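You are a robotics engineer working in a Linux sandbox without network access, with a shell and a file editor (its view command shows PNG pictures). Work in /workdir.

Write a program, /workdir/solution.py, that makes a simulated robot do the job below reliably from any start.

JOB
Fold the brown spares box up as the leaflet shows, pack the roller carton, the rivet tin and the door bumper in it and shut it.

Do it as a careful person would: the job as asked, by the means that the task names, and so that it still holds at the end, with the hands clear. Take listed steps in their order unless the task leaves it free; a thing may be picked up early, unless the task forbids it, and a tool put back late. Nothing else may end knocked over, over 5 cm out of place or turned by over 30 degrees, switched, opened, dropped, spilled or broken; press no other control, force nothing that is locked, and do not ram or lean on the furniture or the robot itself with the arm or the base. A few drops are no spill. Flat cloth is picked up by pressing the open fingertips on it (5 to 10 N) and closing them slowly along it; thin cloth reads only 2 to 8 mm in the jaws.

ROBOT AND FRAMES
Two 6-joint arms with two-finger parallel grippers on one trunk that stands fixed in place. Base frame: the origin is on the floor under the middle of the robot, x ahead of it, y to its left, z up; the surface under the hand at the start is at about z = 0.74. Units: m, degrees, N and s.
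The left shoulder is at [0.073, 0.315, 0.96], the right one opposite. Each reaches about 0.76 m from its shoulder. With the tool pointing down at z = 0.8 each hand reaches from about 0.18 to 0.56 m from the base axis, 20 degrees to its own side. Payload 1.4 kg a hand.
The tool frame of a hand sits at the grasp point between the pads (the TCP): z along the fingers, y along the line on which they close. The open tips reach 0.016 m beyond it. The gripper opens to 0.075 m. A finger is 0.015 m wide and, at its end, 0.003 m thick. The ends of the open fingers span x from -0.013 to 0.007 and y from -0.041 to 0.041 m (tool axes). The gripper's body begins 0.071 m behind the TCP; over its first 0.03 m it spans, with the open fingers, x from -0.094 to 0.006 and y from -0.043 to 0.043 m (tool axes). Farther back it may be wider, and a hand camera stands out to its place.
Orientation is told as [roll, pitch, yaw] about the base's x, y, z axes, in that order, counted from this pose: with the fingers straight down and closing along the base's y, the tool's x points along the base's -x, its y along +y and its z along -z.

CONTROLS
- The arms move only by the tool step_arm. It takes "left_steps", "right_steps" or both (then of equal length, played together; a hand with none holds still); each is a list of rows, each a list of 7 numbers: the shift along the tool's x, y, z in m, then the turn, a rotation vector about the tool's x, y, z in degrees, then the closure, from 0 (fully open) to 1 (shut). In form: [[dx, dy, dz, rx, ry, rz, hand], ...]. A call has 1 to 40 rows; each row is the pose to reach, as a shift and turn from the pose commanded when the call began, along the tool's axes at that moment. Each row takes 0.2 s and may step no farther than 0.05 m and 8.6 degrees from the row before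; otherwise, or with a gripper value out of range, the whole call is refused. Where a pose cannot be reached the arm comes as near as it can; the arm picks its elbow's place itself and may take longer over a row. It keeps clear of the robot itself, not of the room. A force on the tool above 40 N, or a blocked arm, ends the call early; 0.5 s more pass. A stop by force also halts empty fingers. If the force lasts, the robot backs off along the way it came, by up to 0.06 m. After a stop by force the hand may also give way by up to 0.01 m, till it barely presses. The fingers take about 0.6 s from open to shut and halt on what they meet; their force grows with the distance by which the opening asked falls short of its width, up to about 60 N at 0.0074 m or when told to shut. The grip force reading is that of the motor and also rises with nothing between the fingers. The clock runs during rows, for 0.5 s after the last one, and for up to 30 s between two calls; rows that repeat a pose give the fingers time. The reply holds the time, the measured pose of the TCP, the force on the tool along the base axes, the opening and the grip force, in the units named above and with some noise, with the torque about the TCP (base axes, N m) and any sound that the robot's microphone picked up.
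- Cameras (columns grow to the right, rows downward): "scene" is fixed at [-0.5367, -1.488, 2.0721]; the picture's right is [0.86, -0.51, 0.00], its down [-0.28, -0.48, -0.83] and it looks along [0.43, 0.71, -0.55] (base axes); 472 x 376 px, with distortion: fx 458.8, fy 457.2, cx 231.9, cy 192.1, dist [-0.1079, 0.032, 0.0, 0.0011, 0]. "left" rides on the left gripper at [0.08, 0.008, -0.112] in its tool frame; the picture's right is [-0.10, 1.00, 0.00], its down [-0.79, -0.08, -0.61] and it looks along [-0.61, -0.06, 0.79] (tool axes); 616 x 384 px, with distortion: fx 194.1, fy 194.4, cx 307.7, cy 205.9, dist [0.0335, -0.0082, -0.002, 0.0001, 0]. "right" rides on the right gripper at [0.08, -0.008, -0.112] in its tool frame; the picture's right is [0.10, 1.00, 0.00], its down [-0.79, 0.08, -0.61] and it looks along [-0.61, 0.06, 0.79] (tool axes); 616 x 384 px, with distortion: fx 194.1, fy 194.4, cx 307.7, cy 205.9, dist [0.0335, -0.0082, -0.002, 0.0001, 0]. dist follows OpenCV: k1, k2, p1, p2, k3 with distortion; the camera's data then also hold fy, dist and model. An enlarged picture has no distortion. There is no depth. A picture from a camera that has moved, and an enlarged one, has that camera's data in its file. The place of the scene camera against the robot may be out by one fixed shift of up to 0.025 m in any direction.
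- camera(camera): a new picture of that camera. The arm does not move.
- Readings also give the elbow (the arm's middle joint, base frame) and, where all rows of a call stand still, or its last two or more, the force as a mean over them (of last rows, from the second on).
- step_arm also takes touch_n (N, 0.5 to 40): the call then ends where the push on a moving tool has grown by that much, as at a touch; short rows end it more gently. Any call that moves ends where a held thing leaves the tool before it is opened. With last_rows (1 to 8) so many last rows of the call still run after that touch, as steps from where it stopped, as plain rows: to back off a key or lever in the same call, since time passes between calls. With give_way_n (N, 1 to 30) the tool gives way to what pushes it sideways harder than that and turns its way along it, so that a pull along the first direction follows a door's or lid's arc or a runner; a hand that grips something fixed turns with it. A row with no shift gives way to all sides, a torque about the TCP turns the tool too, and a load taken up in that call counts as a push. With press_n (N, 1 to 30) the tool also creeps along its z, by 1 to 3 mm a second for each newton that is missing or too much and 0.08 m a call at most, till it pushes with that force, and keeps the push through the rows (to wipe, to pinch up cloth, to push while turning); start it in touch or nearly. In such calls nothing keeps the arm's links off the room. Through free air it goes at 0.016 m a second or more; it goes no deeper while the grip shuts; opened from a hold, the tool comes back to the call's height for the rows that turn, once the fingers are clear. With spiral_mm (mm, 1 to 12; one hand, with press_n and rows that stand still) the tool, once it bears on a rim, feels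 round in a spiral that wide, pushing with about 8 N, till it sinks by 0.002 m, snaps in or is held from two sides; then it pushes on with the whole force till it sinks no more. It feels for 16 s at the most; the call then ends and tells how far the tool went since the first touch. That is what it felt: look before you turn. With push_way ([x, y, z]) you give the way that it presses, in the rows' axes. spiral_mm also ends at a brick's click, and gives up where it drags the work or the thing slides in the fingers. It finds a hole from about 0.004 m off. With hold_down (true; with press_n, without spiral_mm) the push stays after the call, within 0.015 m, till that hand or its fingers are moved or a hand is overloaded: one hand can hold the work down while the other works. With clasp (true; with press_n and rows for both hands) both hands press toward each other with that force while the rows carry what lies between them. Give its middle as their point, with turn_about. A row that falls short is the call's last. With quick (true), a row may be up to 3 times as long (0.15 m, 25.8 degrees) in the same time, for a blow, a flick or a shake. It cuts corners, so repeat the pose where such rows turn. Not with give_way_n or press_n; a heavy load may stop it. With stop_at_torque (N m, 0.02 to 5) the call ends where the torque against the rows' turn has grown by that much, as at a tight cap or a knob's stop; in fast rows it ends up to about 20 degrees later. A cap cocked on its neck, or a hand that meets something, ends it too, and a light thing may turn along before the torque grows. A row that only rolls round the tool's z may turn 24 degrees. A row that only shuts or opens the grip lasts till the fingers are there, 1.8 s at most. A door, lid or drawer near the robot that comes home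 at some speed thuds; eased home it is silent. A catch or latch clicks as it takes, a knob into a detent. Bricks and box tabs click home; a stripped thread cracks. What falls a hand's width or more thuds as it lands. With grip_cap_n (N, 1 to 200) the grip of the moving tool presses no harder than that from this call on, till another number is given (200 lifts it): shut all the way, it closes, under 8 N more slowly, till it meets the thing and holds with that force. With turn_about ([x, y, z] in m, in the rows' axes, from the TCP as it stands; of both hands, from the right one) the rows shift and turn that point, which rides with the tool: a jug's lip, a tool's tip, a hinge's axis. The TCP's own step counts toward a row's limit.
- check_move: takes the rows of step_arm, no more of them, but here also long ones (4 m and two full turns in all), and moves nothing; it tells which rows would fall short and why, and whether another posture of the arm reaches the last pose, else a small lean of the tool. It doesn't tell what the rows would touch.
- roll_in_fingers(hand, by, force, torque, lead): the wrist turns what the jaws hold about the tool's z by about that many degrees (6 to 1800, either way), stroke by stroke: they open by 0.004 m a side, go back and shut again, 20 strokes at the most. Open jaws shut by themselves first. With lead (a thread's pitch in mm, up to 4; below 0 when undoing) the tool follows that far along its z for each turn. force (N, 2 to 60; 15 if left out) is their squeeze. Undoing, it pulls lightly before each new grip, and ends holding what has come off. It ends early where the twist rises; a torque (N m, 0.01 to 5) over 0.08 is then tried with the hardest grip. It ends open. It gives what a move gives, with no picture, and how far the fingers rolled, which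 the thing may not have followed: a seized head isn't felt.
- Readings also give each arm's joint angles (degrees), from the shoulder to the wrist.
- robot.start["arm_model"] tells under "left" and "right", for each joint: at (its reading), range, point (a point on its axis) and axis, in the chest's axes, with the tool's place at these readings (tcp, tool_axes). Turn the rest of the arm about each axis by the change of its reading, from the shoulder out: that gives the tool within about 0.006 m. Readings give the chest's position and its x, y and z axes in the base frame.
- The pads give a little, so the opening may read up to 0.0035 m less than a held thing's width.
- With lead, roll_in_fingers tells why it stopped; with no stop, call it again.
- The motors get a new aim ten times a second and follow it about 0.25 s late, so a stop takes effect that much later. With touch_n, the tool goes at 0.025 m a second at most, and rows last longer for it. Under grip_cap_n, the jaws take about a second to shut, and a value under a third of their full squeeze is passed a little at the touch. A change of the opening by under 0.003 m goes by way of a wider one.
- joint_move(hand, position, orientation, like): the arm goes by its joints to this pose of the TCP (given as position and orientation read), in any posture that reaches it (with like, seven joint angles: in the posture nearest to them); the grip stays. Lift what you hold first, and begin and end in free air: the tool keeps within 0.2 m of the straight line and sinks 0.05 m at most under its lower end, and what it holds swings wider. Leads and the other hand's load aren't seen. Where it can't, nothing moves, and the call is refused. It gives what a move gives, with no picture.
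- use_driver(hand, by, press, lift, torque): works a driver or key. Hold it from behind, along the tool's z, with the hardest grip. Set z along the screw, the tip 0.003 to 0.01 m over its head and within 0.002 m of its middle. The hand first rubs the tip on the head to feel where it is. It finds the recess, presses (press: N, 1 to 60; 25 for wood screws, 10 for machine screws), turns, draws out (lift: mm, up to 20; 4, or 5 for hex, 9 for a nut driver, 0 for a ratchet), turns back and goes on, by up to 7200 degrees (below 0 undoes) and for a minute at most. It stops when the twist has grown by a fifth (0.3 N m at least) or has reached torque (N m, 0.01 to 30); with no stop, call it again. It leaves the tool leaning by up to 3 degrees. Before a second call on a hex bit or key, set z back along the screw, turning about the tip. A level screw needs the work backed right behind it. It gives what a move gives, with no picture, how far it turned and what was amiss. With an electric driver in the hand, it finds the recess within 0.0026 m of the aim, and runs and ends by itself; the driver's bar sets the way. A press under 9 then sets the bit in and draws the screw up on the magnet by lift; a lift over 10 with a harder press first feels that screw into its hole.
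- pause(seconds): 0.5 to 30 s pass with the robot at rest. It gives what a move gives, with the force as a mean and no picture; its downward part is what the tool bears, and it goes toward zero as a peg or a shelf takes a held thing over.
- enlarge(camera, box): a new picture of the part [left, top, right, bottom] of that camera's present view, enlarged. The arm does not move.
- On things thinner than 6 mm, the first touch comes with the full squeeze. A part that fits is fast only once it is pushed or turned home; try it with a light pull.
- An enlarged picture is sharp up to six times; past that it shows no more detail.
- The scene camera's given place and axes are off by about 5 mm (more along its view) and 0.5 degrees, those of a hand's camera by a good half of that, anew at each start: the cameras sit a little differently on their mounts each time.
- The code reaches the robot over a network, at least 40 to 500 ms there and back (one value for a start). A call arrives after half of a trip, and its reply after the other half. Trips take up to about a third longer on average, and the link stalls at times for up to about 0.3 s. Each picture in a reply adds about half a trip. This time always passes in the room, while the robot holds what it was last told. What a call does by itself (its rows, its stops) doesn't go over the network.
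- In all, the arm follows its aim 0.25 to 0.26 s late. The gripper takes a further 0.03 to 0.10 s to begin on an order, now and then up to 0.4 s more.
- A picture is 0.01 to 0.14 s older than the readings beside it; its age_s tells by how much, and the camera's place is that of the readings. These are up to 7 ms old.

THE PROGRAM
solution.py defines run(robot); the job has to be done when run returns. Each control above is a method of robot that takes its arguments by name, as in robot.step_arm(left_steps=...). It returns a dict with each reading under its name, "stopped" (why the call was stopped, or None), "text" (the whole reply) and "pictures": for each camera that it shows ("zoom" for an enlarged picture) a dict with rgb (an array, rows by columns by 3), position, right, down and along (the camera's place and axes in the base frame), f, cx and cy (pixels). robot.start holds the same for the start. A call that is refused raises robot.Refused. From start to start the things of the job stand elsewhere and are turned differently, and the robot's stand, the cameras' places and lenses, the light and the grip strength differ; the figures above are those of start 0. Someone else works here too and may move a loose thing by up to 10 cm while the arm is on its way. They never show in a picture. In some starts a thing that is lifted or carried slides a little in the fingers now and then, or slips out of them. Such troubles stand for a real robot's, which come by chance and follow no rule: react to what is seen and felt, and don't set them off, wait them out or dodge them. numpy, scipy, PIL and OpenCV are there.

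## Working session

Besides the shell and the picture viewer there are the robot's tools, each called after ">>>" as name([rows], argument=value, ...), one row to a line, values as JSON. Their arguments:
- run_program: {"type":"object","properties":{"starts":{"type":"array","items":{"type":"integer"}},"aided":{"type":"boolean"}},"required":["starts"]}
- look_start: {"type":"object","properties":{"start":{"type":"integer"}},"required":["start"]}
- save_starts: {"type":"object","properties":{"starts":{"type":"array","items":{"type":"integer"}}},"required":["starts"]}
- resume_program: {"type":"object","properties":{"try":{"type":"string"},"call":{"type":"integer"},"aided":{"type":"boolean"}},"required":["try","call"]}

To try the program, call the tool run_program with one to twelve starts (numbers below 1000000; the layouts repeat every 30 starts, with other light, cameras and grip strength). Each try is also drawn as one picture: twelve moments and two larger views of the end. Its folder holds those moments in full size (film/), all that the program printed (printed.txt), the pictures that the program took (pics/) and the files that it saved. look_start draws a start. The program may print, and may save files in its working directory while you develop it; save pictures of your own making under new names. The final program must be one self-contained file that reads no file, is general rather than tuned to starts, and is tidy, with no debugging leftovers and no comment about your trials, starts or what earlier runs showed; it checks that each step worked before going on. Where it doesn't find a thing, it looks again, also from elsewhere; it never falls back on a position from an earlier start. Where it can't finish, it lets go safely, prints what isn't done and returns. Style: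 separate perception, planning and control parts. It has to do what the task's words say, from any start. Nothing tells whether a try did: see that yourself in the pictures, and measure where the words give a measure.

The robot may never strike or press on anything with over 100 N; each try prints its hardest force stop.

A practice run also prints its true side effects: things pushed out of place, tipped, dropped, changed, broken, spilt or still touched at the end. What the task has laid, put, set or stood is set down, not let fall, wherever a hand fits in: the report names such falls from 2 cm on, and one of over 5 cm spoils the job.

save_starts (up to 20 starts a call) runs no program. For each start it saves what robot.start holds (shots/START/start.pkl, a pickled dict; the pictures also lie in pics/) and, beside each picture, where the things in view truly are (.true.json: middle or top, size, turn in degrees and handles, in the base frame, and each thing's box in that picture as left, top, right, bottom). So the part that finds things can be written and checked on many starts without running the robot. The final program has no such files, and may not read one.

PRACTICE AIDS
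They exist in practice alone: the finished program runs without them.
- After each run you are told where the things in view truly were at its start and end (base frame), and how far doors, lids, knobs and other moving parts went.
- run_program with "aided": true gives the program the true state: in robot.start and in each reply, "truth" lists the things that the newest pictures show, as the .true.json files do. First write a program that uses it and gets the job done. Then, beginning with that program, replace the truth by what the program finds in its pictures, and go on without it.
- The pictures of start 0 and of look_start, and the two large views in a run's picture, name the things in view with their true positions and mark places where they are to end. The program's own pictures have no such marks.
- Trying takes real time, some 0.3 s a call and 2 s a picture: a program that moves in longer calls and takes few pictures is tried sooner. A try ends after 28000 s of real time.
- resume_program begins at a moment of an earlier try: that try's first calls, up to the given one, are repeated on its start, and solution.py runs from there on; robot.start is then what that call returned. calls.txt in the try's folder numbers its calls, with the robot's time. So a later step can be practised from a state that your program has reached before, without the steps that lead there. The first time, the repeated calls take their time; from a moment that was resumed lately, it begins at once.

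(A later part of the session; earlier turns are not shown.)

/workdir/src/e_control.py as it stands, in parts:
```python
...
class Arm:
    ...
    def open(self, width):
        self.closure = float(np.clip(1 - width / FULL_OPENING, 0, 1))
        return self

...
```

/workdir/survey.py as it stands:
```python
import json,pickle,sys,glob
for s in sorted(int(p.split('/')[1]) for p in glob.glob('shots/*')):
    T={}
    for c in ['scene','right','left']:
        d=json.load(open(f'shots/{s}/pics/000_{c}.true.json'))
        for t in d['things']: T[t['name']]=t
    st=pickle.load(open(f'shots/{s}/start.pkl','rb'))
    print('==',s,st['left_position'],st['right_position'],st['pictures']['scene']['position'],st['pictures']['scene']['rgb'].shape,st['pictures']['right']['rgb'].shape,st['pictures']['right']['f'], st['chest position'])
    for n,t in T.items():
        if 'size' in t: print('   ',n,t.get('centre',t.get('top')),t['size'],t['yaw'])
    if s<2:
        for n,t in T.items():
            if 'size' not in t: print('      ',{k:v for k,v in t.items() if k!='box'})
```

View /workdir/start0/pics/000_scene.png

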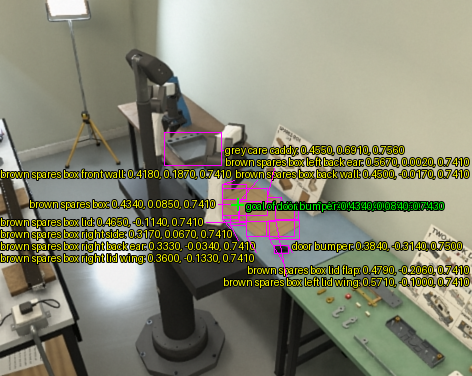

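View /workdir/start0/pics/000_right.png

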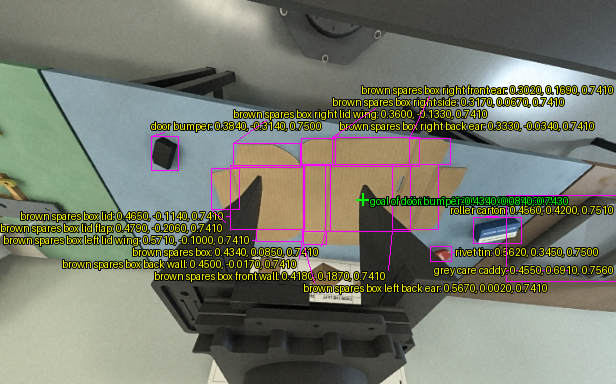

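```bash
cd /workdir && python survey.py; ls runs pics; cat calib0.py; python -c "
import json
d=json.load(open('shots/24/pics/000_right.true.json')) if 0 else None
"; ls shots/24 shots/24/pics
```

```text
== 0 [0.2617, 0.5885, 0.9543] [0.2686, -0.0572, 0.9824] [-0.5367 -1.488   2.0721] (376, 472, 3) (384, 616, 3) 194.1 [0.0001, -0.0001, 0.9599]
    brown spares box [0.434, 0.085, 0.741] [0.183, 0.153, 0.003] -171.0
    roller carton [0.456, 0.42, 0.751] [0.075, 0.048, 0.022] 120.0
    brown spares box inside [0.434, 0.084, 0.743] [0.156, 0.116] -171.0
    rivet tin [0.562, 0.345, 0.75] [0.046, 0.046, 0.02] -131.0
    door bumper [0.384, -0.314, 0.75] [0.06, 0.026, 0.021] 154.0
    grey care caddy [0.455, 0.691, 0.756] [0.283, 0.235, 0.032] -90.0
       {'name': 'brown spares box right back ear', 'centre': [0.333, -0.034, 0.741], 'handles': [[0.341, -0.056, 0.741]], 'moves': 'turns', 'axis': [-0.99, -0.15, 0.0], 'pivot': [0.328, -0.005, 0.741], 'now': 0.0, 'shut_open': [90.0, 0.0]}
       {'name': 'brown spares box right lid wing', 'centre': [0.36, -0.133, 0.741], 'handles': [[0.345, -0.148, 0.741]], 'moves': 'turns', 'axis': [-0.15, 0.99, 0.0], 'pivot': [0.379, -0.127, 0.741], 'now': 0.0, 'shut_open': [90.0, 0.0]}
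       {'name': 'brown spares box right side', 'centre': [0.317, 0.067, 0.741], 'moves': 'turns', 'axis': [-0.15, 0.99, 0.0], 'pivot': [0.344, 0.071, 0.741], 'now': 0.0, 'shut_open': [90.0, 0.0]}
       {'name': 'brown spares box back wall', 'centre': [0.45, -0.017, 0.741], 'moves': 'turns', 'axis': [-0.99, -0.15, 0.0], 'pivot': [0.446, 0.01, 0.741], 'now': -0.0, 'shut_open': [90.0, 0.0]}
       {'name': 'brown spares box lid', 'centre': [0.465, -0.114, 0.741], 'moves': 'turns', 'axis': [-0.99, -0.15, 0.0], 'pivot': [0.454, -0.043, 0.741], 'now': 0.0, 'shut_open': [90.0, 0.0]}
       {'name': 'brown spares box right front ear', 'centre': [0.302, 0.169, 0.741], 'handles': [[0.303, 0.192, 0.741]], 'moves': 'turns', 'axis': [0.99, 0.15, 0.0], 'pivot': [0.306, 0.14, 0.741], 'now': -0.0, 'shut_open': [90.0, 0.0]}
       {'name': 'brown spares box lid flap', 'centre': [0.479, -0.206, 0.741], 'handles': [[0.482, -0.221, 0.741]], 'moves': 'turns', 'axis': [-0.99, -0.15, 0.0], 'pivot': [0.476, -0.184, 0.741], 'now': 0.0, 'shut_open': [90.0, 0.0]}
       {'name': 'brown spares box front wall', 'centre': [0.418, 0.187, 0.741], 'moves': 'turns', 'axis': [0.99, 0.15, 0.0], 'pivot': [0.422, 0.161, 0.741], 'now': -0.0, 'shut_open': [90.0, 0.0]}
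       {'name': 'brown spares box left back ear', 'centre': [0.567, 0.002, 0.741], 'handles': [[0.56, -0.022, 0.741]], 'moves': 'turns', 'axis': [-0.99, -0.15, 0.0], 'pivot': [0.563, 0.031, 0.741], 'now': 0.0, 'shut_open': [90.0, 0.0]}
       {'name': 'brown spares box left lid wing', 'centre': [0.571, -0.1, 0.741], 'handles': [[0.59, -0.11, 0.741]], 'moves': 'turns', 'axis': [0.15, -0.99, 0.0], 'pivot': [0.551, -0.1, 0.741], 'now': 0.0, 'shut_open': [90.0, 0.0]}
== 1 [0.373, 0.1979, 0.9528] [0.2631, -0.0732, 1.0189] [-0.4979 -0.9764  1.8367] (376, 472, 3) (384, 616, 3) 194.1 [-0.0001, -0.0001, 0.9599]
    brown spares box [0.411, -0.002, 0.741] [0.183, 0.153, 0.003] 161.0
    roller carton [0.349, 0.299, 0.751] [0.075, 0.048, 0.022] -126.0
    brown spares box inside [0.411, -0.004, 0.743] [0.156, 0.116] 161.0
    rivet tin [0.454, 0.375, 0.75] [0.046, 0.046, 0.02] 134.0
    door bumper [0.462, -0.346, 0.75] [0.06, 0.026, 0.021] -88.0
       {'name': 'brown spares box right front ear', 'centre': [0.333, 0.133, 0.741], 'handles': [[0.345, 0.153, 0.741]], 'moves': 'turns', 'axis': [0.94, -0.33, 0.0], 'pivot': [0.323, 0.106, 0.741], 'now': -0.0, 'shut_open': [90.0, 0.0]}
       {'name': 'brown spares box inner wall', 'centre': [0.464, 0.152, 0.741], 'handles': [[0.47, 0.169, 0.741]], 'moves': 'turns', 'axis': [0.94, -0.33, 0.0], 'pivot': [0.456, 0.127, 0.741], 'now': -0.0, 'shut_open': [90.0, 0.0]}
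       {'name': 'brown spares box wall top', 'centre': [0.455, 0.124, 0.741], 'moves': 'turns', 'axis': [0.94, -0.33, 0.0], 'pivot': [0.454, 0.12, 0.741], 'now': -0.0, 'shut_open': [90.0, 0.0]}
       {'name': 'brown spares box front wall', 'centre': [0.445, 0.096, 0.741], 'moves': 'turns', 'axis': [0.94, -0.33, 0.0], 'pivot': [0.436, 0.07, 0.741], 'now': -0.0, 'shut_open': [90.0, 0.0]}
       {'name': 'brown spares box right side', 'centre': [0.299, 0.037, 0.741], 'moves': 'turns', 'axis': [0.33, 0.94, 0.0], 'pivot': [0.325, 0.028, 0.741], 'now': -0.0, 'shut_open': [90.0, 0.0]}
       {'name': 'brown spares box right back ear', 'centre': [0.266, -0.06, 0.741], 'handles': [[0.263, -0.083, 0.741]], 'moves': 'turns', 'axis': [-0.94, 0.33, 0.0], 'pivot': [0.275, -0.032, 0.741], 'now': 0.0, 'shut_open': [90.0, 0.0]}
       {'name': 'brown spares box right lid wing', 'centre': [0.243, -0.16, 0.741], 'handles': [[0.223, -0.167, 0.741]], 'moves': 'turns', 'axis': [0.33, 0.94, 0.0], 'pivot': [0.263, -0.164, 0.741], 'now': 0.0, 'shut_open': [90.0, 0.0]}
       {'name': 'brown spares box back wall', 'centre': [0.377, -0.1, 0.741], 'moves': 'turns', 'axis': [-0.94, 0.33, 0.0], 'pivot': [0.386, -0.074, 0.741], 'now': -0.0, 'shut_open': [90.0, 0.0]}
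       {'name': 'brown spares box lid', 'centre': [0.345, -0.192, 0.741], 'moves': 'turns', 'axis': [-0.94, 0.33, 0.0], 'pivot': [0.369, -0.125, 0.741], 'now': -0.0, 'shut_open': [90.0, 0.0]}
       {'name': 'brown spares box left front ear', 'centre': [0.556, 0.056, 0.741], 'handles': [[0.554, 0.081, 0.741]], 'moves': 'turns', 'axis': [0.94, -0.33, 0.0], 'pivot': [0.547, 0.028, 0.741], 'now': -0.0, 'shut_open': [90.0, 0.0]}
       {'name': 'brown spares box lid flap', 'centre': [0.315, -0.281, 0.741], 'handles': [[0.31, -0.295, 0.741]], 'moves': 'turns', 'axis': [-0.94, 0.33, 0.0], 'pivot': [0.322, -0.26, 0.741], 'now': 0.0, 'shut_open': [90.0, 0.0]}
== 2 [0.2684, 0.0452, 0.9863] [0.3348, -0.2101, 0.9521] [-0.0106 -1.1001  1.7036] (376, 472, 3) (384, 616, 3) 194.1 [-0.0003, -0.0, 0.96]
    brown spares box [0.444, -0.064, 0.741] [0.183, 0.153, 0.003] 172.0
    roller carton [0.407, 0.222, 0.751] [0.075, 0.048, 0.022] -109.0
    brown spares box inside [0.444, -0.066, 0.743] [0.156, 0.116] 172.0
    rivet tin [0.665, 0.037, 0.75] [0.046, 0.046, 0.02] 44.0
    door bumper [0.418, -0.616, 0.75] [0.06, 0.026, 0.021] 154.0
== 3 [0.303, 0.2566, 1.0032] [0.2631, -0.069, 1.0089] [-0.4916 -1.0418  1.8069] (376, 472, 3) (384, 616, 3) 194.1 [0.0, -0.0, 0.96]
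    brown spares box [0.413, 0.033, 0.741] [0.183, 0.153, 0.003] 161.0
    roller carton [0.375, 0.374, 0.751] [0.075, 0.048, 0.022] -55.0
    brown spares box inside [0.412, 0.032, 0.743] [0.156, 0.116] 161.0
    rivet tin [0.466, 0.381, 0.75] [0.046, 0.046, 0.02] -113.0
    door bumper [0.359, -0.356, 0.75] [0.06, 0.026, 0.021] -88.0
== 4 [0.3258, 0.2259, 0.9923] [0.2656, -0.0698, 0.9784] [0.2803 0.6326 1.4501] (376, 472, 3) (384, 616, 3) 194.1 [-0.0001, 0.0001, 0.96]
    brown spares box [0.456, 0.071, 0.741] [0.183, 0.153, 0.003] -170.0
    roller carton [0.446, 0.313, 0.751] [0.075, 0.048, 0.022] 159.0
    brown spares box inside [0.456, 0.069, 0.743] [0.156, 0.116] -170.0
    rivet tin [0.618, 0.262, 0.75] [0.046, 0.046, 0.02] 154.0
    door bumper [0.384, -0.414, 0.75] [0.06, 0.026, 0.021] 24.0
== 5 [0.2546, 0.4741, 0.9889] [0.307, -0.1316, 0.9975] [0.1943 0.5963 1.5884] (376, 472, 3) (384, 616, 3) 194.1 [0.0001, -0.0, 0.96]
    brown spares box [0.453, -0.031, 0.741] [0.183, 0.153, 0.003] 141.0
    roller carton [0.523, 0.22, 0.751] [0.075, 0.048, 0.022] -154.0
    brown spares box inside [0.452, -0.032, 0.743] [0.156, 0.116] 141.0
    rivet tin [0.48, 0.319, 0.75] [0.046, 0.046, 0.02] -148.0
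    door bumper [0.533, -0.345, 0.75] [0.06, 0.026, 0.021] 108.0
    grey care caddy [0.455, 0.591, 0.756] [0.283, 0.235, 0.032] -90.0
== 6 [0.3498, 0.1835, 0.9526] [0.32, -0.0921, 0.9526] [-0.1966 -0.9116  1.536 ] (376, 472, 3) (384, 616, 3) 194.1 [0.0003, -0.0002, 0.96]
    brown spares box [0.34, 0.038, 0.741] [0.183, 0.153, 0.003] -178.0
    roller carton [0.311, 0.293, 0.751] [0.075, 0.048, 0.022] 121.0
    brown spares box inside [0.34, 0.036, 0.743] [0.156, 0.116] -178.0
    rivet tin [0.497, 0.269, 0.75] [0.046, 0.046, 0.02] -47.0
    door bumper [0.457, -0.359, 0.75] [0.06, 0.026, 0.021] -63.0
== 7 [0.3067, 0.1308, 0.9522] [0.3195, -0.0961, 0.9526] [ 0.1792 -0.5906  1.4864] (376, 472, 3) (384, 616, 3) 194.1 [0.0001, -0.0001, 0.9599]
    brown spares box [0.452, 0.001, 0.741] [0.183, 0.153, 0.003] 173.0
    roller carton [0.432, 0.239, 0.751] [0.075, 0.048, 0.022] 137.0
    brown spares box inside [0.452, -0.001, 0.743] [0.156, 0.116] 173.0
    rivet tin [0.436, 0.351, 0.75] [0.046, 0.046, 0.02] -103.0
    door bumper [0.469, -0.365, 0.75] [0.06, 0.026, 0.021] -42.0
== 8 [0.2631, 0.078, 1.0042] [0.3386, -0.2003, 0.9517] [ 0.0629 -0.6836  1.5429] (376, 472, 3) (384, 616, 3) 194.1 [-0.0002, -0.0, 0.96]
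    brown spares box [0.44, -0.082, 0.741] [0.183, 0.153, 0.003] 167.0
    roller carton [0.356, 0.158, 0.751] [0.075, 0.048, 0.022] 7.0
    brown spares box inside [0.44, -0.083, 0.743] [0.156, 0.116] 167.0
    rivet tin [0.595, 0.172, 0.75] [0.046, 0.046, 0.02] -131.0
    door bumper [0.42, -0.512, 0.75] [0.06, 0.026, 0.021] 54.0
== 9 [0.3443, 0.1959, 0.9525] [0.323, -0.0869, 0.9527] [ 0.1011 -0.7852  1.3337] (376, 472, 3) (384, 616, 3) 194.1 [-0.0002, -0.0001, 0.9599]
    brown spares box [0.462, 0.027, 0.741] [0.183, 0.153, 0.003] 170.0
    roller carton [0.416, 0.302, 0.751] [0.075, 0.048, 0.022] 56.0
    brown spares box inside [0.462, 0.025, 0.743] [0.156, 0.116] 170.0
    rivet tin [0.606, 0.315, 0.75] [0.046, 0.046, 0.02] -170.0
    door bumper [0.403, -0.436, 0.75] [0.06, 0.026, 0.021] -160.0
== 10 [0.3446, 0.1924, 0.9515] [0.2707, -0.0499, 0.9523] [ 0.0233 -0.9672  1.6386] (376, 472, 3) (384, 616, 3) 194.1 [-0.0001, -0.0001, 0.9601]
    brown spares box [0.362, 0.024, 0.741] [0.183, 0.153, 0.003] 169.0
    roller carton [0.4, 0.404, 0.751] [0.075, 0.048, 0.022] -26.0
    brown spares box inside [0.361, 0.022, 0.743] [0.156, 0.116] 169.0
    rivet tin [0.49, 0.319, 0.75] [0.046, 0.046, 0.02] -178.0
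    door bumper [0.335, -0.389, 0.75] [0.06, 0.026, 0.021] 24.0
== 11 [0.2999, 0.3973, 0.9501] [0.2712, -0.194, 1.0257] [ 0.0544 -0.8373  1.4297] (376, 472, 3) (384, 616, 3) 194.1 [-0.0, 0.0, 0.9601]
    brown spares box [0.459, -0.175, 0.741] [0.183, 0.153, 0.003] 164.0
    roller carton [0.417, 0.108, 0.751] [0.075, 0.048, 0.022] 34.0
    brown spares box inside [0.459, -0.176, 0.743] [0.156, 0.116] 164.0
    rivet tin [0.569, 0.088, 0.75] [0.046, 0.046, 0.02] 14.0
    door bumper [0.535, -0.565, 0.75] [0.06, 0.026, 0.021] 92.0
    grey care caddy [0.455, 0.491, 0.756] [0.283, 0.235, 0.032] -90.0
== 12 [0.3172, 0.0882, 0.9556] [0.2909, -0.1656, 0.9839] [-0.2582 -1.3239  1.8842] (376, 472, 3) (384, 616, 3) 194.1 [0.0001, -0.0001, 0.9602]
    brown spares box [0.361, -0.073, 0.741] [0.183, 0.153, 0.003] 170.0
    roller carton [0.36, 0.181, 0.751] [0.075, 0.048, 0.022] 108.0
    brown spares box inside [0.36, -0.075, 0.743] [0.156, 0.116] 170.0
    rivet tin [0.487, 0.273, 0.75] [0.046, 0.046, 0.02] -133.0
    door bumper [0.521, -0.501, 0.75] [0.06, 0.026, 0.021] 173.0
== 13 [0.3598, 0.1676, 0.9525] [0.3164, -0.112, 0.9523] [-0.3341 -1.095   1.9453] (376, 472, 3) (384, 616, 3) 194.1 [-0.0, -0.0, 0.96]
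    brown spares box [0.374, -0.031, 0.741] [0.183, 0.153, 0.003] 161.0
    roller carton [0.361, 0.262, 0.751] [0.075, 0.048, 0.022] -31.0
    brown spares box inside [0.373, -0.033, 0.743] [0.156, 0.116] 161.0
    rivet tin [0.457, 0.249, 0.75] [0.046, 0.046, 0.02] -120.0
    door bumper [0.388, -0.428, 0.75] [0.06, 0.026, 0.021] 64.0
== 14 [0.2604, 0.0781, 1.0076] [0.3621, -0.1598, 0.9513] [ 0.117  -0.8098  1.3844] (376, 472, 3) (384, 616, 3) 194.1 [-0.0001, -0.0001, 0.9601]
    brown spares box [0.346, -0.064, 0.741] [0.183, 0.153, 0.003] -168.0
    roller carton [0.268, 0.272, 0.751] [0.075, 0.048, 0.022] -161.0
    brown spares box inside [0.347, -0.065, 0.743] [0.156, 0.116] -168.0
    rivet tin [0.545, 0.264, 0.75] [0.046, 0.046, 0.02] -122.0
    door bumper [0.304, -0.447, 0.75] [0.06, 0.026, 0.021] -24.0
    leaflet [0.605, -0.095, 0.885] [0.42, 0.136, 0.29] -91.0
== 15 [0.3489, 0.335, 0.9513] [0.2694, -0.0536, 0.9843] [ 0.0356 -0.6319  1.3701] (376, 472, 3) (384, 616, 3) 194.1 [-0.0001, -0.0001, 0.9598]
    brown spares box [0.422, 0.076, 0.741] [0.183, 0.153, 0.003] 168.0
    roller carton [0.478, 0.392, 0.751] [0.075, 0.048, 0.022] 85.0
    brown spares box inside [0.421, 0.075, 0.743] [0.156, 0.116] 168.0
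    rivet tin [0.345, 0.332, 0.75] [0.046, 0.046, 0.02] 168.0
    door bumper [0.3, -0.29, 0.75] [0.06, 0.026, 0.021] 62.0
== 16 [0.3187, 0.1056, 0.9521] [0.3067, -0.1339, 0.9845] [ 0.1746 -0.8538  1.3392] (376, 472, 3) (384, 616, 3) 194.1 [0.0001, 0.0, 0.9599]
    brown spares box [0.43, -0.068, 0.741] [0.183, 0.153, 0.003] 171.0
    roller carton [0.306, 0.211, 0.751] [0.075, 0.048, 0.022] 154.0
    brown spares box inside [0.43, -0.069, 0.743] [0.156, 0.116] 171.0
    rivet tin [0.503, 0.262, 0.75] [0.046, 0.046, 0.02] 134.0
    door bumper [0.293, -0.453, 0.75] [0.06, 0.026, 0.021] 180.0
== 17 [0.2693, 0.0423, 0.9518] [0.3313, -0.364, 0.9915] [-0.0864 -0.8584  1.3296] (376, 472, 3) (384, 616, 3) 194.1 [-0.0001, -0.0002, 0.96]
    brown spares box [0.416, -0.154, 0.741] [0.183, 0.153, 0.003] 163.0
    roller carton [0.281, 0.073, 0.751] [0.075, 0.048, 0.022] 54.0
    brown spares box inside [0.415, -0.155, 0.743] [0.156, 0.116] 163.0
    rivet tin [0.369, 0.146, 0.75] [0.046, 0.046, 0.02] 2.0
    door bumper [0.327, -0.58, 0.75] [0.06, 0.026, 0.021] 71.0
== 18 [0.3214, 0.1022, 0.9533] [0.2976, -0.1521, 0.9769] [-0.0339 -0.936   1.6323] (376, 472, 3) (384, 616, 3) 194.1 [0.0001, -0.0001, 0.96]
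    brown spares box [0.423, -0.131, 0.741] [0.183, 0.153, 0.003] -22.0
    roller carton [0.364, 0.248, 0.751] [0.075, 0.048, 0.022] -15.0
    brown spares box inside [0.424, -0.13, 0.743] [0.156, 0.116] -22.0
    rivet tin [0.495, 0.286, 0.75] [0.046, 0.046, 0.02] -4.0
    door bumper [0.376, -0.396, 0.75] [0.06, 0.026, 0.021] -160.0
== 19 [0.3162, 0.1061, 0.9527] [0.3365, -0.2055, 0.9518] [-0.1773 -1.4537  1.6978] (376, 472, 3) (384, 616, 3) 194.1 [-0.0, -0.0001, 0.9601]
    brown spares box [0.35, -0.069, 0.741] [0.183, 0.153, 0.003] -171.0
    roller carton [0.329, 0.247, 0.751] [0.075, 0.048, 0.022] -17.0
    brown spares box inside [0.351, -0.07, 0.743] [0.156, 0.116] -171.0
    rivet tin [0.232, 0.195, 0.75] [0.046, 0.046, 0.02] 20.0
    door bumper [0.36, -0.476, 0.75] [0.06, 0.026, 0.021] -64.0
== 20 [0.3643, 0.1596, 0.9525] [0.3073, -0.131, 0.9522] [ 0.1946 -0.7859  1.3959] (376, 472, 3) (384, 616, 3) 194.1 [0.0002, -0.0001, 0.9601]
    brown spares box [0.427, -0.011, 0.741] [0.183, 0.153, 0.003] 170.0
    roller carton [0.437, 0.292, 0.751] [0.075, 0.048, 0.022] 117.0
    brown spares box inside [0.427, -0.013, 0.743] [0.156, 0.116] 170.0
    rivet tin [0.338, 0.215, 0.75] [0.046, 0.046, 0.02] 88.0
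    door bumper [0.522, -0.452, 0.75] [0.06, 0.026, 0.021] -127.0
== 21 [0.3213, 0.09, 0.9537] [0.3087, -0.126, 0.9527] [-0.0975 -0.7995  1.7046] (376, 472, 3) (384, 616, 3) 194.1 [-0.0, -0.0, 0.9601]
    brown spares box [0.451, -0.051, 0.741] [0.183, 0.153, 0.003] 179.0
    roller carton [0.547, 0.227, 0.751] [0.075, 0.048, 0.022] -30.0
    brown spares box inside [0.451, -0.052, 0.743] [0.156, 0.116] 179.0
    rivet tin [0.37, 0.223, 0.75] [0.046, 0.046, 0.02] 114.0
    door bumper [0.461, -0.438, 0.75] [0.06, 0.026, 0.021] 27.0
== 22 [0.2432, 0.4821, 1.0155] [0.3148, -0.114, 0.9528] [ 0.105  -0.6395  1.4684] (376, 472, 3) (384, 616, 3) 194.1 [-0.0, -0.0001, 0.9601]
    brown spares box [0.473, -0.009, 0.741] [0.183, 0.153, 0.003] 178.0
    roller carton [0.45, 0.348, 0.751] [0.075, 0.048, 0.022] 79.0
    brown spares box inside [0.472, -0.011, 0.743] [0.156, 0.116] 178.0
    rivet tin [0.642, 0.382, 0.75] [0.046, 0.046, 0.02] -172.0
    door bumper [0.427, -0.397, 0.75] [0.06, 0.026, 0.021] -164.0
== 23 [0.2702, 0.0385, 0.9532] [0.3111, -0.2468, 0.9518] [ 0.0595 -0.2981  1.7752] (376, 472, 3) (384, 616, 3) 194.1 [-0.0002, 0.0002, 0.9601]
    brown spares box [0.317, -0.162, 0.741] [0.183, 0.153, 0.003] -161.0
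    roller carton [0.335, 0.123, 0.751] [0.075, 0.048, 0.022] -13.0
    brown spares box inside [0.318, -0.163, 0.743] [0.156, 0.116] -161.0
    rivet tin [0.28, 0.221, 0.75] [0.046, 0.046, 0.02] 109.0
    door bumper [0.308, -0.559, 0.75] [0.06, 0.026, 0.021] 65.0
== 24 [0.3079, 0.1278, 0.9527] [0.2635, -0.0697, 0.9829] [ 0.2337 -0.6866  1.4803] (376, 472, 3) (384, 616, 3) 194.1 [0.0001, 0.0003, 0.96]
    brown spares box [0.443, 0.001, 0.741] [0.183, 0.153, 0.003] -176.0
    roller carton [0.434, 0.289, 0.751] [0.075, 0.048, 0.022] -118.0
    brown spares box inside [0.443, 0.0, 0.743] [0.156, 0.116] -176.0
    rivet tin [0.554, 0.323, 0.75] [0.046, 0.046, 0.02] -109.0
    door bumper [0.408, -0.417, 0.75] [0.06, 0.026, 0.021] 85.0
== 25 [0.282, 0.4382, 0.9496] [0.292, -0.1591, 1.0255] [-0.0497 -0.6999  1.4361] (376, 472, 3) (384, 616, 3) 194.1 [0.0001, -0.0, 0.96]
    brown spares box [0.446, -0.089, 0.741] [0.183, 0.153, 0.003] 152.0
    roller carton [0.343, 0.204, 0.751] [0.075, 0.048, 0.022] 69.0
    brown spares box inside [0.445, -0.09, 0.743] [0.156, 0.116] 152.0
    rivet tin [0.507, 0.201, 0.75] [0.046, 0.046, 0.02] 64.0
    door bumper [0.404, -0.511, 0.75] [0.06, 0.026, 0.021] 9.0
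    grey care caddy [0.455, 0.491, 0.756] [0.283, 0.235, 0.032] -90.0
== 26 [0.2894, 0.4206, 0.9865] [0.34, -0.2007, 0.953] [-0.2163 -1.2942  1.9859] (376, 472, 3) (384, 616, 3) 194.1 [-0.0, -0.0001, 0.96]
    brown spares box [0.314, -0.112, 0.741] [0.183, 0.153, 0.003] 178.0
    roller carton [0.38, 0.159, 0.751] [0.075, 0.048, 0.022] 49.0
    brown spares box inside [0.314, -0.113, 0.743] [0.156, 0.116] 178.0
    rivet tin [0.564, 0.236, 0.75] [0.046, 0.046, 0.02] 179.0
    door bumper [0.345, -0.556, 0.75] [0.06, 0.026, 0.021] -97.0
    leaflet [0.602, -0.123, 0.885] [0.42, 0.136, 0.29] -91.0
    grey care caddy [0.355, 0.541, 0.756] [0.283, 0.235, 0.032] -90.0
== 27 [0.3548, 0.172, 0.9522] [0.2535, -0.1011, 1.012] [-0.1408 -1.0112  1.4986] (376, 472, 3) (384, 616, 3) 194.1 [0.0001, 0.0, 0.96]
    brown spares box [0.32, 0.006, 0.741] [0.183, 0.153, 0.003] 174.0
    roller carton [0.273, 0.268, 0.751] [0.075, 0.048, 0.022] 130.0
    brown spares box inside [0.32, 0.005, 0.743] [0.156, 0.116] 174.0
    rivet tin [0.463, 0.252, 0.75] [0.046, 0.046, 0.02] 6.0
    door bumper [0.46, -0.371, 0.75] [0.06, 0.026, 0.021] 15.0
== 28 [0.2598, 0.0728, 1.0073] [0.2776, -0.1854, 1.0277] [ 0.0623 -0.7417  1.4974] (376, 472, 3) (384, 616, 3) 194.1 [-0.0001, -0.0002, 0.9599]
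    brown spares box [0.36, -0.114, 0.741] [0.183, 0.153, 0.003] -176.0
    roller carton [0.285, 0.165, 0.751] [0.075, 0.048, 0.022] -125.0
    brown spares box inside [0.36, -0.116, 0.743] [0.156, 0.116] -176.0
    rivet tin [0.395, 0.184, 0.75] [0.046, 0.046, 0.02] 75.0
    door bumper [0.532, -0.436, 0.75] [0.06, 0.026, 0.021] -45.0
== 29 [0.3178, 0.1023, 0.9732] [0.35, -0.181, 0.952] [-0.2305  1.21    1.7116] (376, 472, 3) (384, 616, 3) 194.1 [0.0001, -0.0001, 0.96]
    brown spares box [0.364, -0.069, 0.741] [0.183, 0.153, 0.003] 173.0
    roller carton [0.438, 0.257, 0.751] [0.075, 0.048, 0.022] 17.0
    brown spares box inside [0.364, -0.07, 0.743] [0.156, 0.116] 173.0
    rivet tin [0.244, 0.129, 0.75] [0.046, 0.046, 0.02] -16.0
    door bumper [0.317, -0.451, 0.75] [0.06, 0.026, 0.021] 31.0
pics:

runs:
002_start7
004_start7
005_start7
006_start9
007_start24
007_start7
008_start24
009_start24
010_start24
011_start24
012_start24
013_start24
014_start24
015_start24
import sys,pickle
sys.path[:0]=['/workdir','/workdir/src']
from a_geometry import *
from lib0 import proj,rpy
from scipy.optimize import least_squares
np.set_printoptions(precision=2,suppress=True,linewidth=160)
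def true_box(truth):
    T={t['name'][17:]:t for t in truth if t['name'].startswith('brown')}
    ref={'':(0,0),'lid flap':(0,273),'inner wall':(0,-136.3),'wall top':(0,-129),'front wall':(0,-76.5),'back wall':(0,76.5),'lid':(0,130),'right side':(91.5,0),'left side':(-91.5,0),'right lid wing':(87,201.5),'left lid wing':(-87,201.5),'right front ear':(118.7,-73),'left front ear':(-118.7,-73),'right back ear':(118.7,73),'left back ear':(-118.7,73)}
    a=np.array([complex(*ref[k])/1000 for k in T if k in ref]);b=np.array([complex(*T[k].get('pivot',T[k].get('centre'))[:2]) for k in T if k in ref])
    w=((b-b.mean())*np.conj(a-a.mean())).sum();w/=abs(w);c=b.mean()-w*a.mean()
    return pose([c.real,c.imag,.74],rot(Z*np.degrees(np.angle(w))))
PT=[];NR=[]
for n,p in PANELS.items():
    for a,b in zip(p.outline,np.roll(p.outline,-1,0)):
        l=np.linalg.norm(b-a);t=(b-a)/l;nn=np.array([t[1],-t[0]])
        for s in np.arange(.004,l-.003,.005):
            q=a+t*s
            if not any(inside_outline(o.outline,np.array([q+nn*.001,q+nn*.005,q+nn*.009])).any() for o in PANELS.values()):
                PT.append([*q,BOARD]);NR.append([*nn,0])
PT=np.array(PT);NR=np.array(NR)
def campose(pic): 
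    U,_,V=np.linalg.svd(np.array([pic['right'],pic['down'],pic['along']]).T); return pose(pic['position'],U@V)
def withpose(pic,C): return dict(pic,position=C[:3,3],right=C[:3,0],down=C[:3,1],along=C[:3,2])
def fit(pic,B):
    C0=campose(pic);im=cv2.GaussianBlur(pic['rgb'].astype('f4'),(0,0),.7)
    card=np.clip(((im[...,0]-im[...,2])/(im.sum(2)+30)-.04)/.08,0,1);lin=im[...,0]-im[...,2];lum=im.mean(2)
    x=np.zeros(6)
    for rng in(25,14,8,4,3):
        C=C0@pose(x[:3]*MM,rot(x[3:]));pc=withpose(pic,C)
        P=apply(B,PT);N=NR@B[:3,:3].T
        P[:,2]-=(((C[:3,3]-P)*N).sum(1)>0)*BOARD*.3
        d=apply(inverse(C),P);ok=(d[:,2]>.02)&(np.hypot(d[:,0],d[:,1])<1.9*d[:,2]);P=P[ok];N=N[ok]
        u=proj(pc,P);t=unit(proj(pc,P+np.cross(Z,N)*MM)-u);n=np.c_[t[:,1],-t[:,0]];n*=np.sign(((proj(pc,P+N*MM)-u)*n).sum(1))[:,None]
        s=np.arange(-rng-3,rng+3.01,.5);g=(u[:,None]+n[:,None]*s[:,None]).astype('f4')
        S=lambda I:cv2.remap(I,g[...,0],g[...,1],cv2.INTER_LINEAR,borderMode=cv2.BORDER_REPLICATE)
        c=S(card);l=S(lin);lu=S(lum)
        sc=(c[:,:-12]-c[:,12:]>.5)*(l[:,4:-8]-l[:,8:-4])*(lu[:,12:]>.55*lu[:,:-12]);k=sc.argmax(1).clip(1,sc.shape[1]-2);i=np.arange(len(k))
        a,b,cc=sc[i,k-1],sc[i,k],sc[i,k+1];off=s[k+6]+.25*(a-cc)/np.minimum(a-2*b+cc,-1e-3)
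        ok=(b>8)&(a>0)&(cc>0)&(b>=a)&(b>=cc)&(u>4).all(1)&(u<[612,380]).all(1)
        tgt=(u+n*off[:,None])[ok];P=P[ok];n=n[ok]
        f=lambda x:np.r_[((proj(withpose(pic,C0@pose(x[:3]*MM,rot(x[3:]))),P)-tgt)*n).sum(1),x[:3]/40,x[3:]/15]
        r=least_squares(f,x,loss='cauchy',f_scale=max(.5,rng/6));x=r.x
    return C0@pose(x[:3]*MM,rot(x[3:])),len(P),np.median(abs(r.fun)),r.jac.T@r.jac
if __name__=='__main__':
  for run in sys.argv[1:]:
    L=pickle.load(open(f'runs/{run}/L.pkl','rb'));B=true_box(L[0][1]['truth']);out=[]
    for h,r,pic,p,R in L[1:]:
        C,n,e,H=fit(pic,B);Tr=pose(r[h+'_position'],rpy(r[h+'_orientation']));Xc=inverse(Tr)@campose(pic);Tt=C@inverse(Xc)
        if run==sys.argv[1] and len(out)%2==0:print(h[0],n,round(e,2),'true-read',(Tt-Tr)[:3,3].round(4)*1000,rotvec(Tt@inverse(Tr)).round(1),'read-cmd',(Tr[:3,3]-p).round(4)*1000,rotvec(Tr[:3,:3]@R.T).round(1),r[h+'_wrist_force'])
        out.append((h,{k:v for k,v in r.items() if k!='truth'},C,H,Xc,e,pose(p,R)))
    pickle.dump(out,open(f'runs/{run}/fit.pkl','wb'))
shots/24:
pics
start.pkl

shots/24/pics:
000_left.json
000_left.png
000_left.true.json
000_right.json
000_right.png
000_right.true.json
000_scene.json
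000_scene.png
000_scene.true.json
```

```bash
cd /workdir && for r in 002_start7 004_start7 005_start7 006_start9 015_start24; do echo $r; ls runs/$r runs/$r/pics | tr '\n' ' ' | sed 's/[0-9a-z_]*\.json //g'; echo; done; cat runs/015_start24/printed.txt
```

```text
002_start7
runs/002_start7: calls.txt film film.png pics printed.txt solution.py  runs/002_start7/pics: 000_left.png 000_right.png 000_scene.png 001_zoom.png 002_zoom.png 003_zoom.png 004_zoom.png 005_zoom.png 006_zoom.png 007_zoom.png 008_zoom.png 
004_start7
runs/004_start7: film film.png pics printed.txt solution.py  runs/004_start7/pics: 000_left.png 000_right.png 000_scene.png 
005_start7
runs/005_start7: L.pkl calls.txt film film.png pics printed.txt solution.py  runs/005_start7/pics: 000_left.png 000_right.png 000_scene.png 002_scene.png 003_zoom.png 004_zoom.png 005_zoom.png 006_zoom.png 007_zoom.png 008_zoom.png 009_zoom.png 010_right.png 012_left.png 
006_start9
runs/006_start9: L.pkl calls.txt film film.png pics printed.txt solution.py  runs/006_start9/pics: 000_left.png 000_right.png 000_scene.png 001_zoom.png 002_zoom.png 003_zoom.png 004_zoom.png 005_zoom.png 008_zoom.png 011_zoom.png 012_scene.png 015_zoom.png 017_zoom.png 018_scene.png 021_zoom.png 023_zoom.png 024_scene.png 
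015_start24
runs/015_start24: calls.txt film film.png pics printed.txt solution.py  runs/015_start24/pics: 000_left.png 000_right.png 000_scene.png 024_left.png 030_left.png 036_left.png 043_left.png 049_left.png 050_right.png 
[50.79 31.05  5.69] [39.77  2.8   0.  ] [0.   0.   0.73] [ 6.3 -2.9  1.1]
[143. -13.] [-7.2 -1.2] [-0.0] | [142. -11.] [-6.6  2.1] [0.9] | [142.  -7.] [-6.4  2.4] [5.4] | [141.  -4.] [-6.   3.5] [9.0] | [141.   1.] [-5.9  3. ] [12.4] | [141.   4.] [-5.7  3.7] [15.1] | [140.   7.] [-5.3  4.1] [17.9] | [138.  15.] [-5.   3.6] [27.3] | [133.  22.] [-4.5  2.2] [38.9] | [128.  28.] [-3.7  1.4] [47.8] | [127.  29.] [-3.1  2.8] [50.5] | [126.  30.] [-2.8  2.3] [53.2] | 
released
[165.  25.] [ 0.  -0.4] [25.6] | [165.  25.] [ 0.1 -0.4] [25.6] | 
[128.  32.] [-3.2  1.9] [48.2] | [165.  41.] [-0.1 -0.7] [25.3] | [165.  41.] [-0.1 -0.6] [25.3] | 
[129.  30.] [-5.7 -1.7] [46.1] | [166.  40.] [-0.1 -0.5] [25.3] | [166.  40.] [-0.2 -0.5] [25.3] | 
[138.  17.] [-7.3 -1.3] [28.1] | [174.  40.] [-0.3 -0.6] [25.4] | [174.  40.] [-0.3 -0.6] [25.4] | 
[65. 13.] [0.2 1. ] [25.9] | [174.  41.] [-0.3 -0.9] [25.9] | [175.  41.] [-0.2 -0.8] [25.9] | 
```

```bash
cd /workdir && cat > mont.py <<'E'
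import sys,cv2,numpy as np
def mont(files,out,cols=3,w=616):
    ims=[]
    for f in files:
        im=cv2.imread(f) if isinstance(f,str) else f
        h=int(im.shape[0]*w/im.shape[1]);im=cv2.resize(im,(w,h),interpolation=cv2.INTER_AREA if w<im.shape[1] else cv2.INTER_CUBIC)
        if isinstance(f,str):cv2.putText(im,f.split('/')[-1],(4,14),0,.45,(0,255,255),1)
        ims.append(im)
    H=max(i.shape[0] for i in ims);rows=(len(ims)+cols-1)//cols
    M=np.zeros((rows*H,cols*w,3),np.uint8)
    for k,i in enumerate(ims):M[k//cols*H:k//cols*H+i.shape[0],k%cols*w:k%cols*w+w]=i
    cv2.imwrite(out,M)
if __name__=='__main__':
    mont(sys.argv[4:],sys.argv[1],int(sys.argv[2]),int(sys.argv[3]))
E
python mont.py /tmp/m.png 4 400 runs/006_start9/pics/0*_zoom.png
```

```text
(no output)
```

View /tmp/m.png

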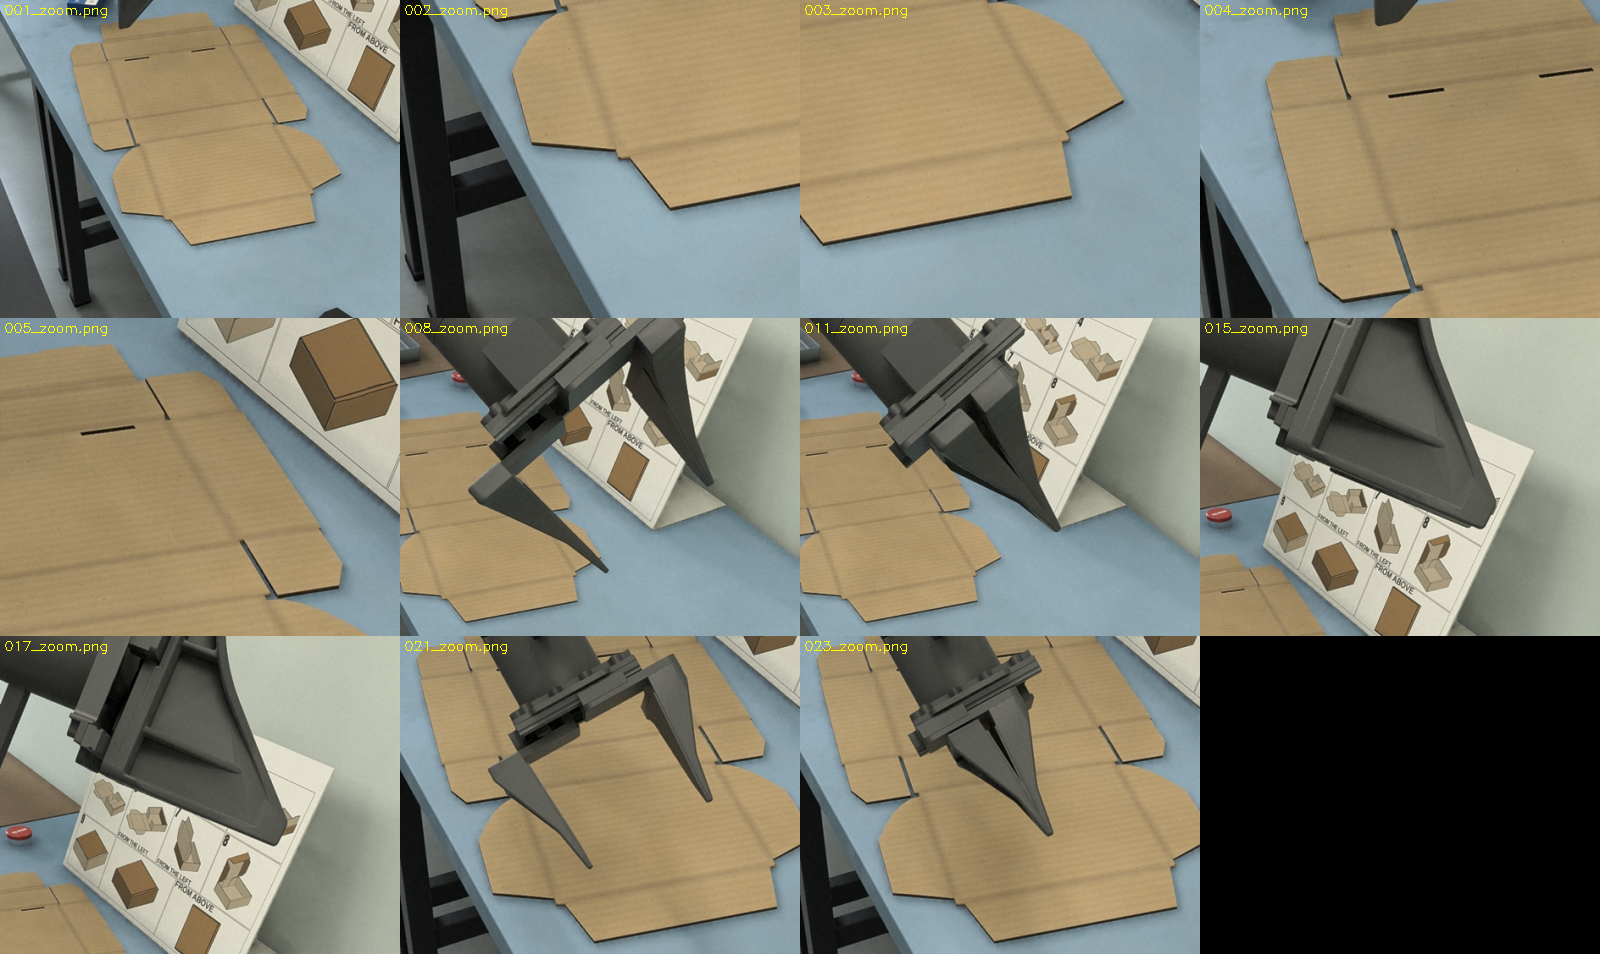

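```bash
cd /workdir && python mont.py /tmp/m.png 3 520 runs/005_start7/pics/00[3-8]_zoom.png
```

```text
(no output)
```

View /tmp/m.png

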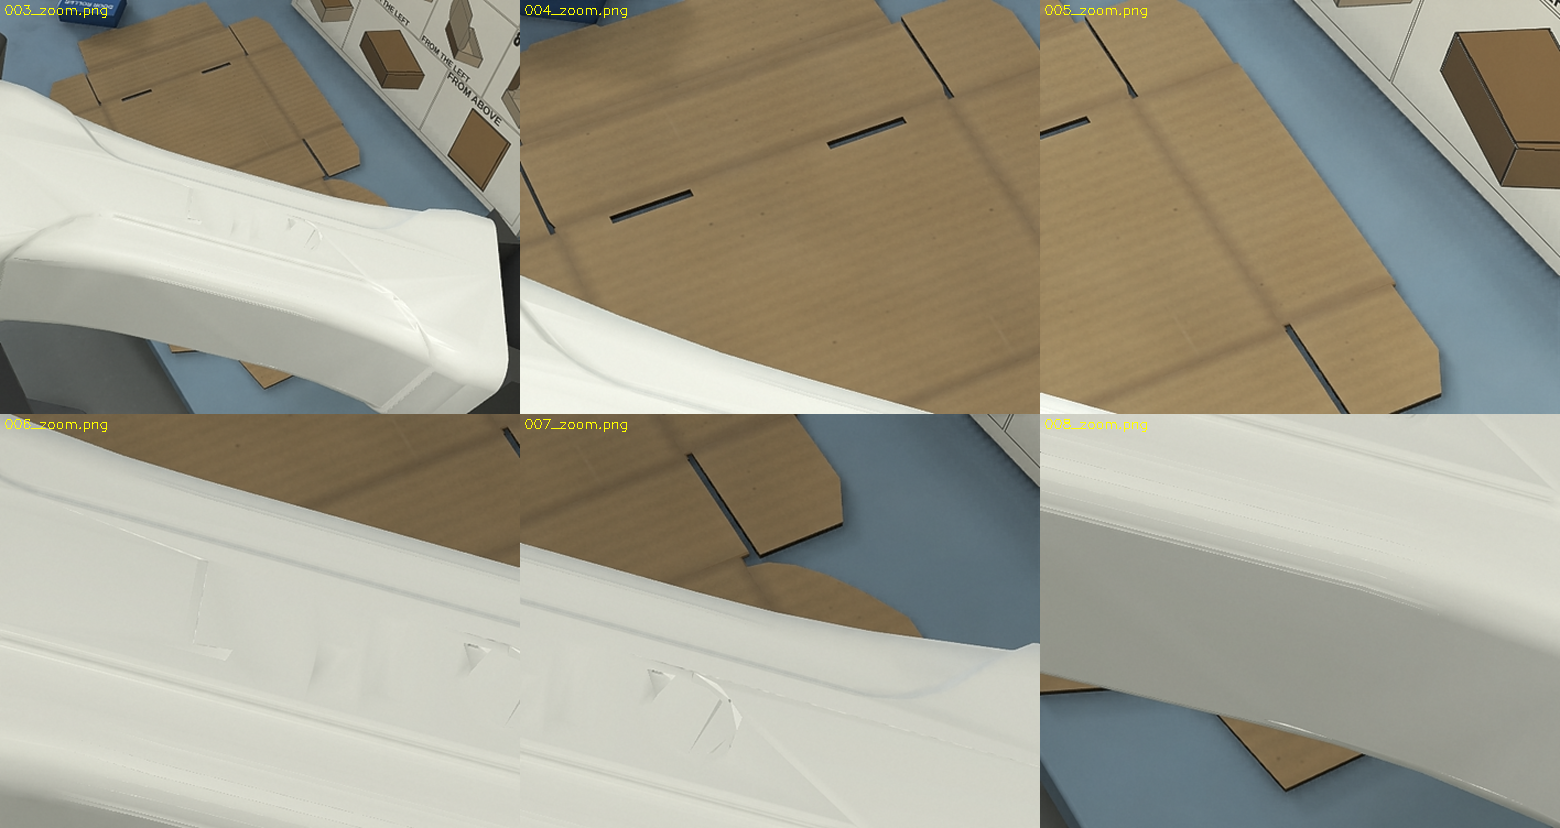

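```bash
cd /workdir && python mont.py /tmp/m.png 3 520 runs/002_start7/pics/00[1-6]_zoom.png
```

```text
(no output)
```

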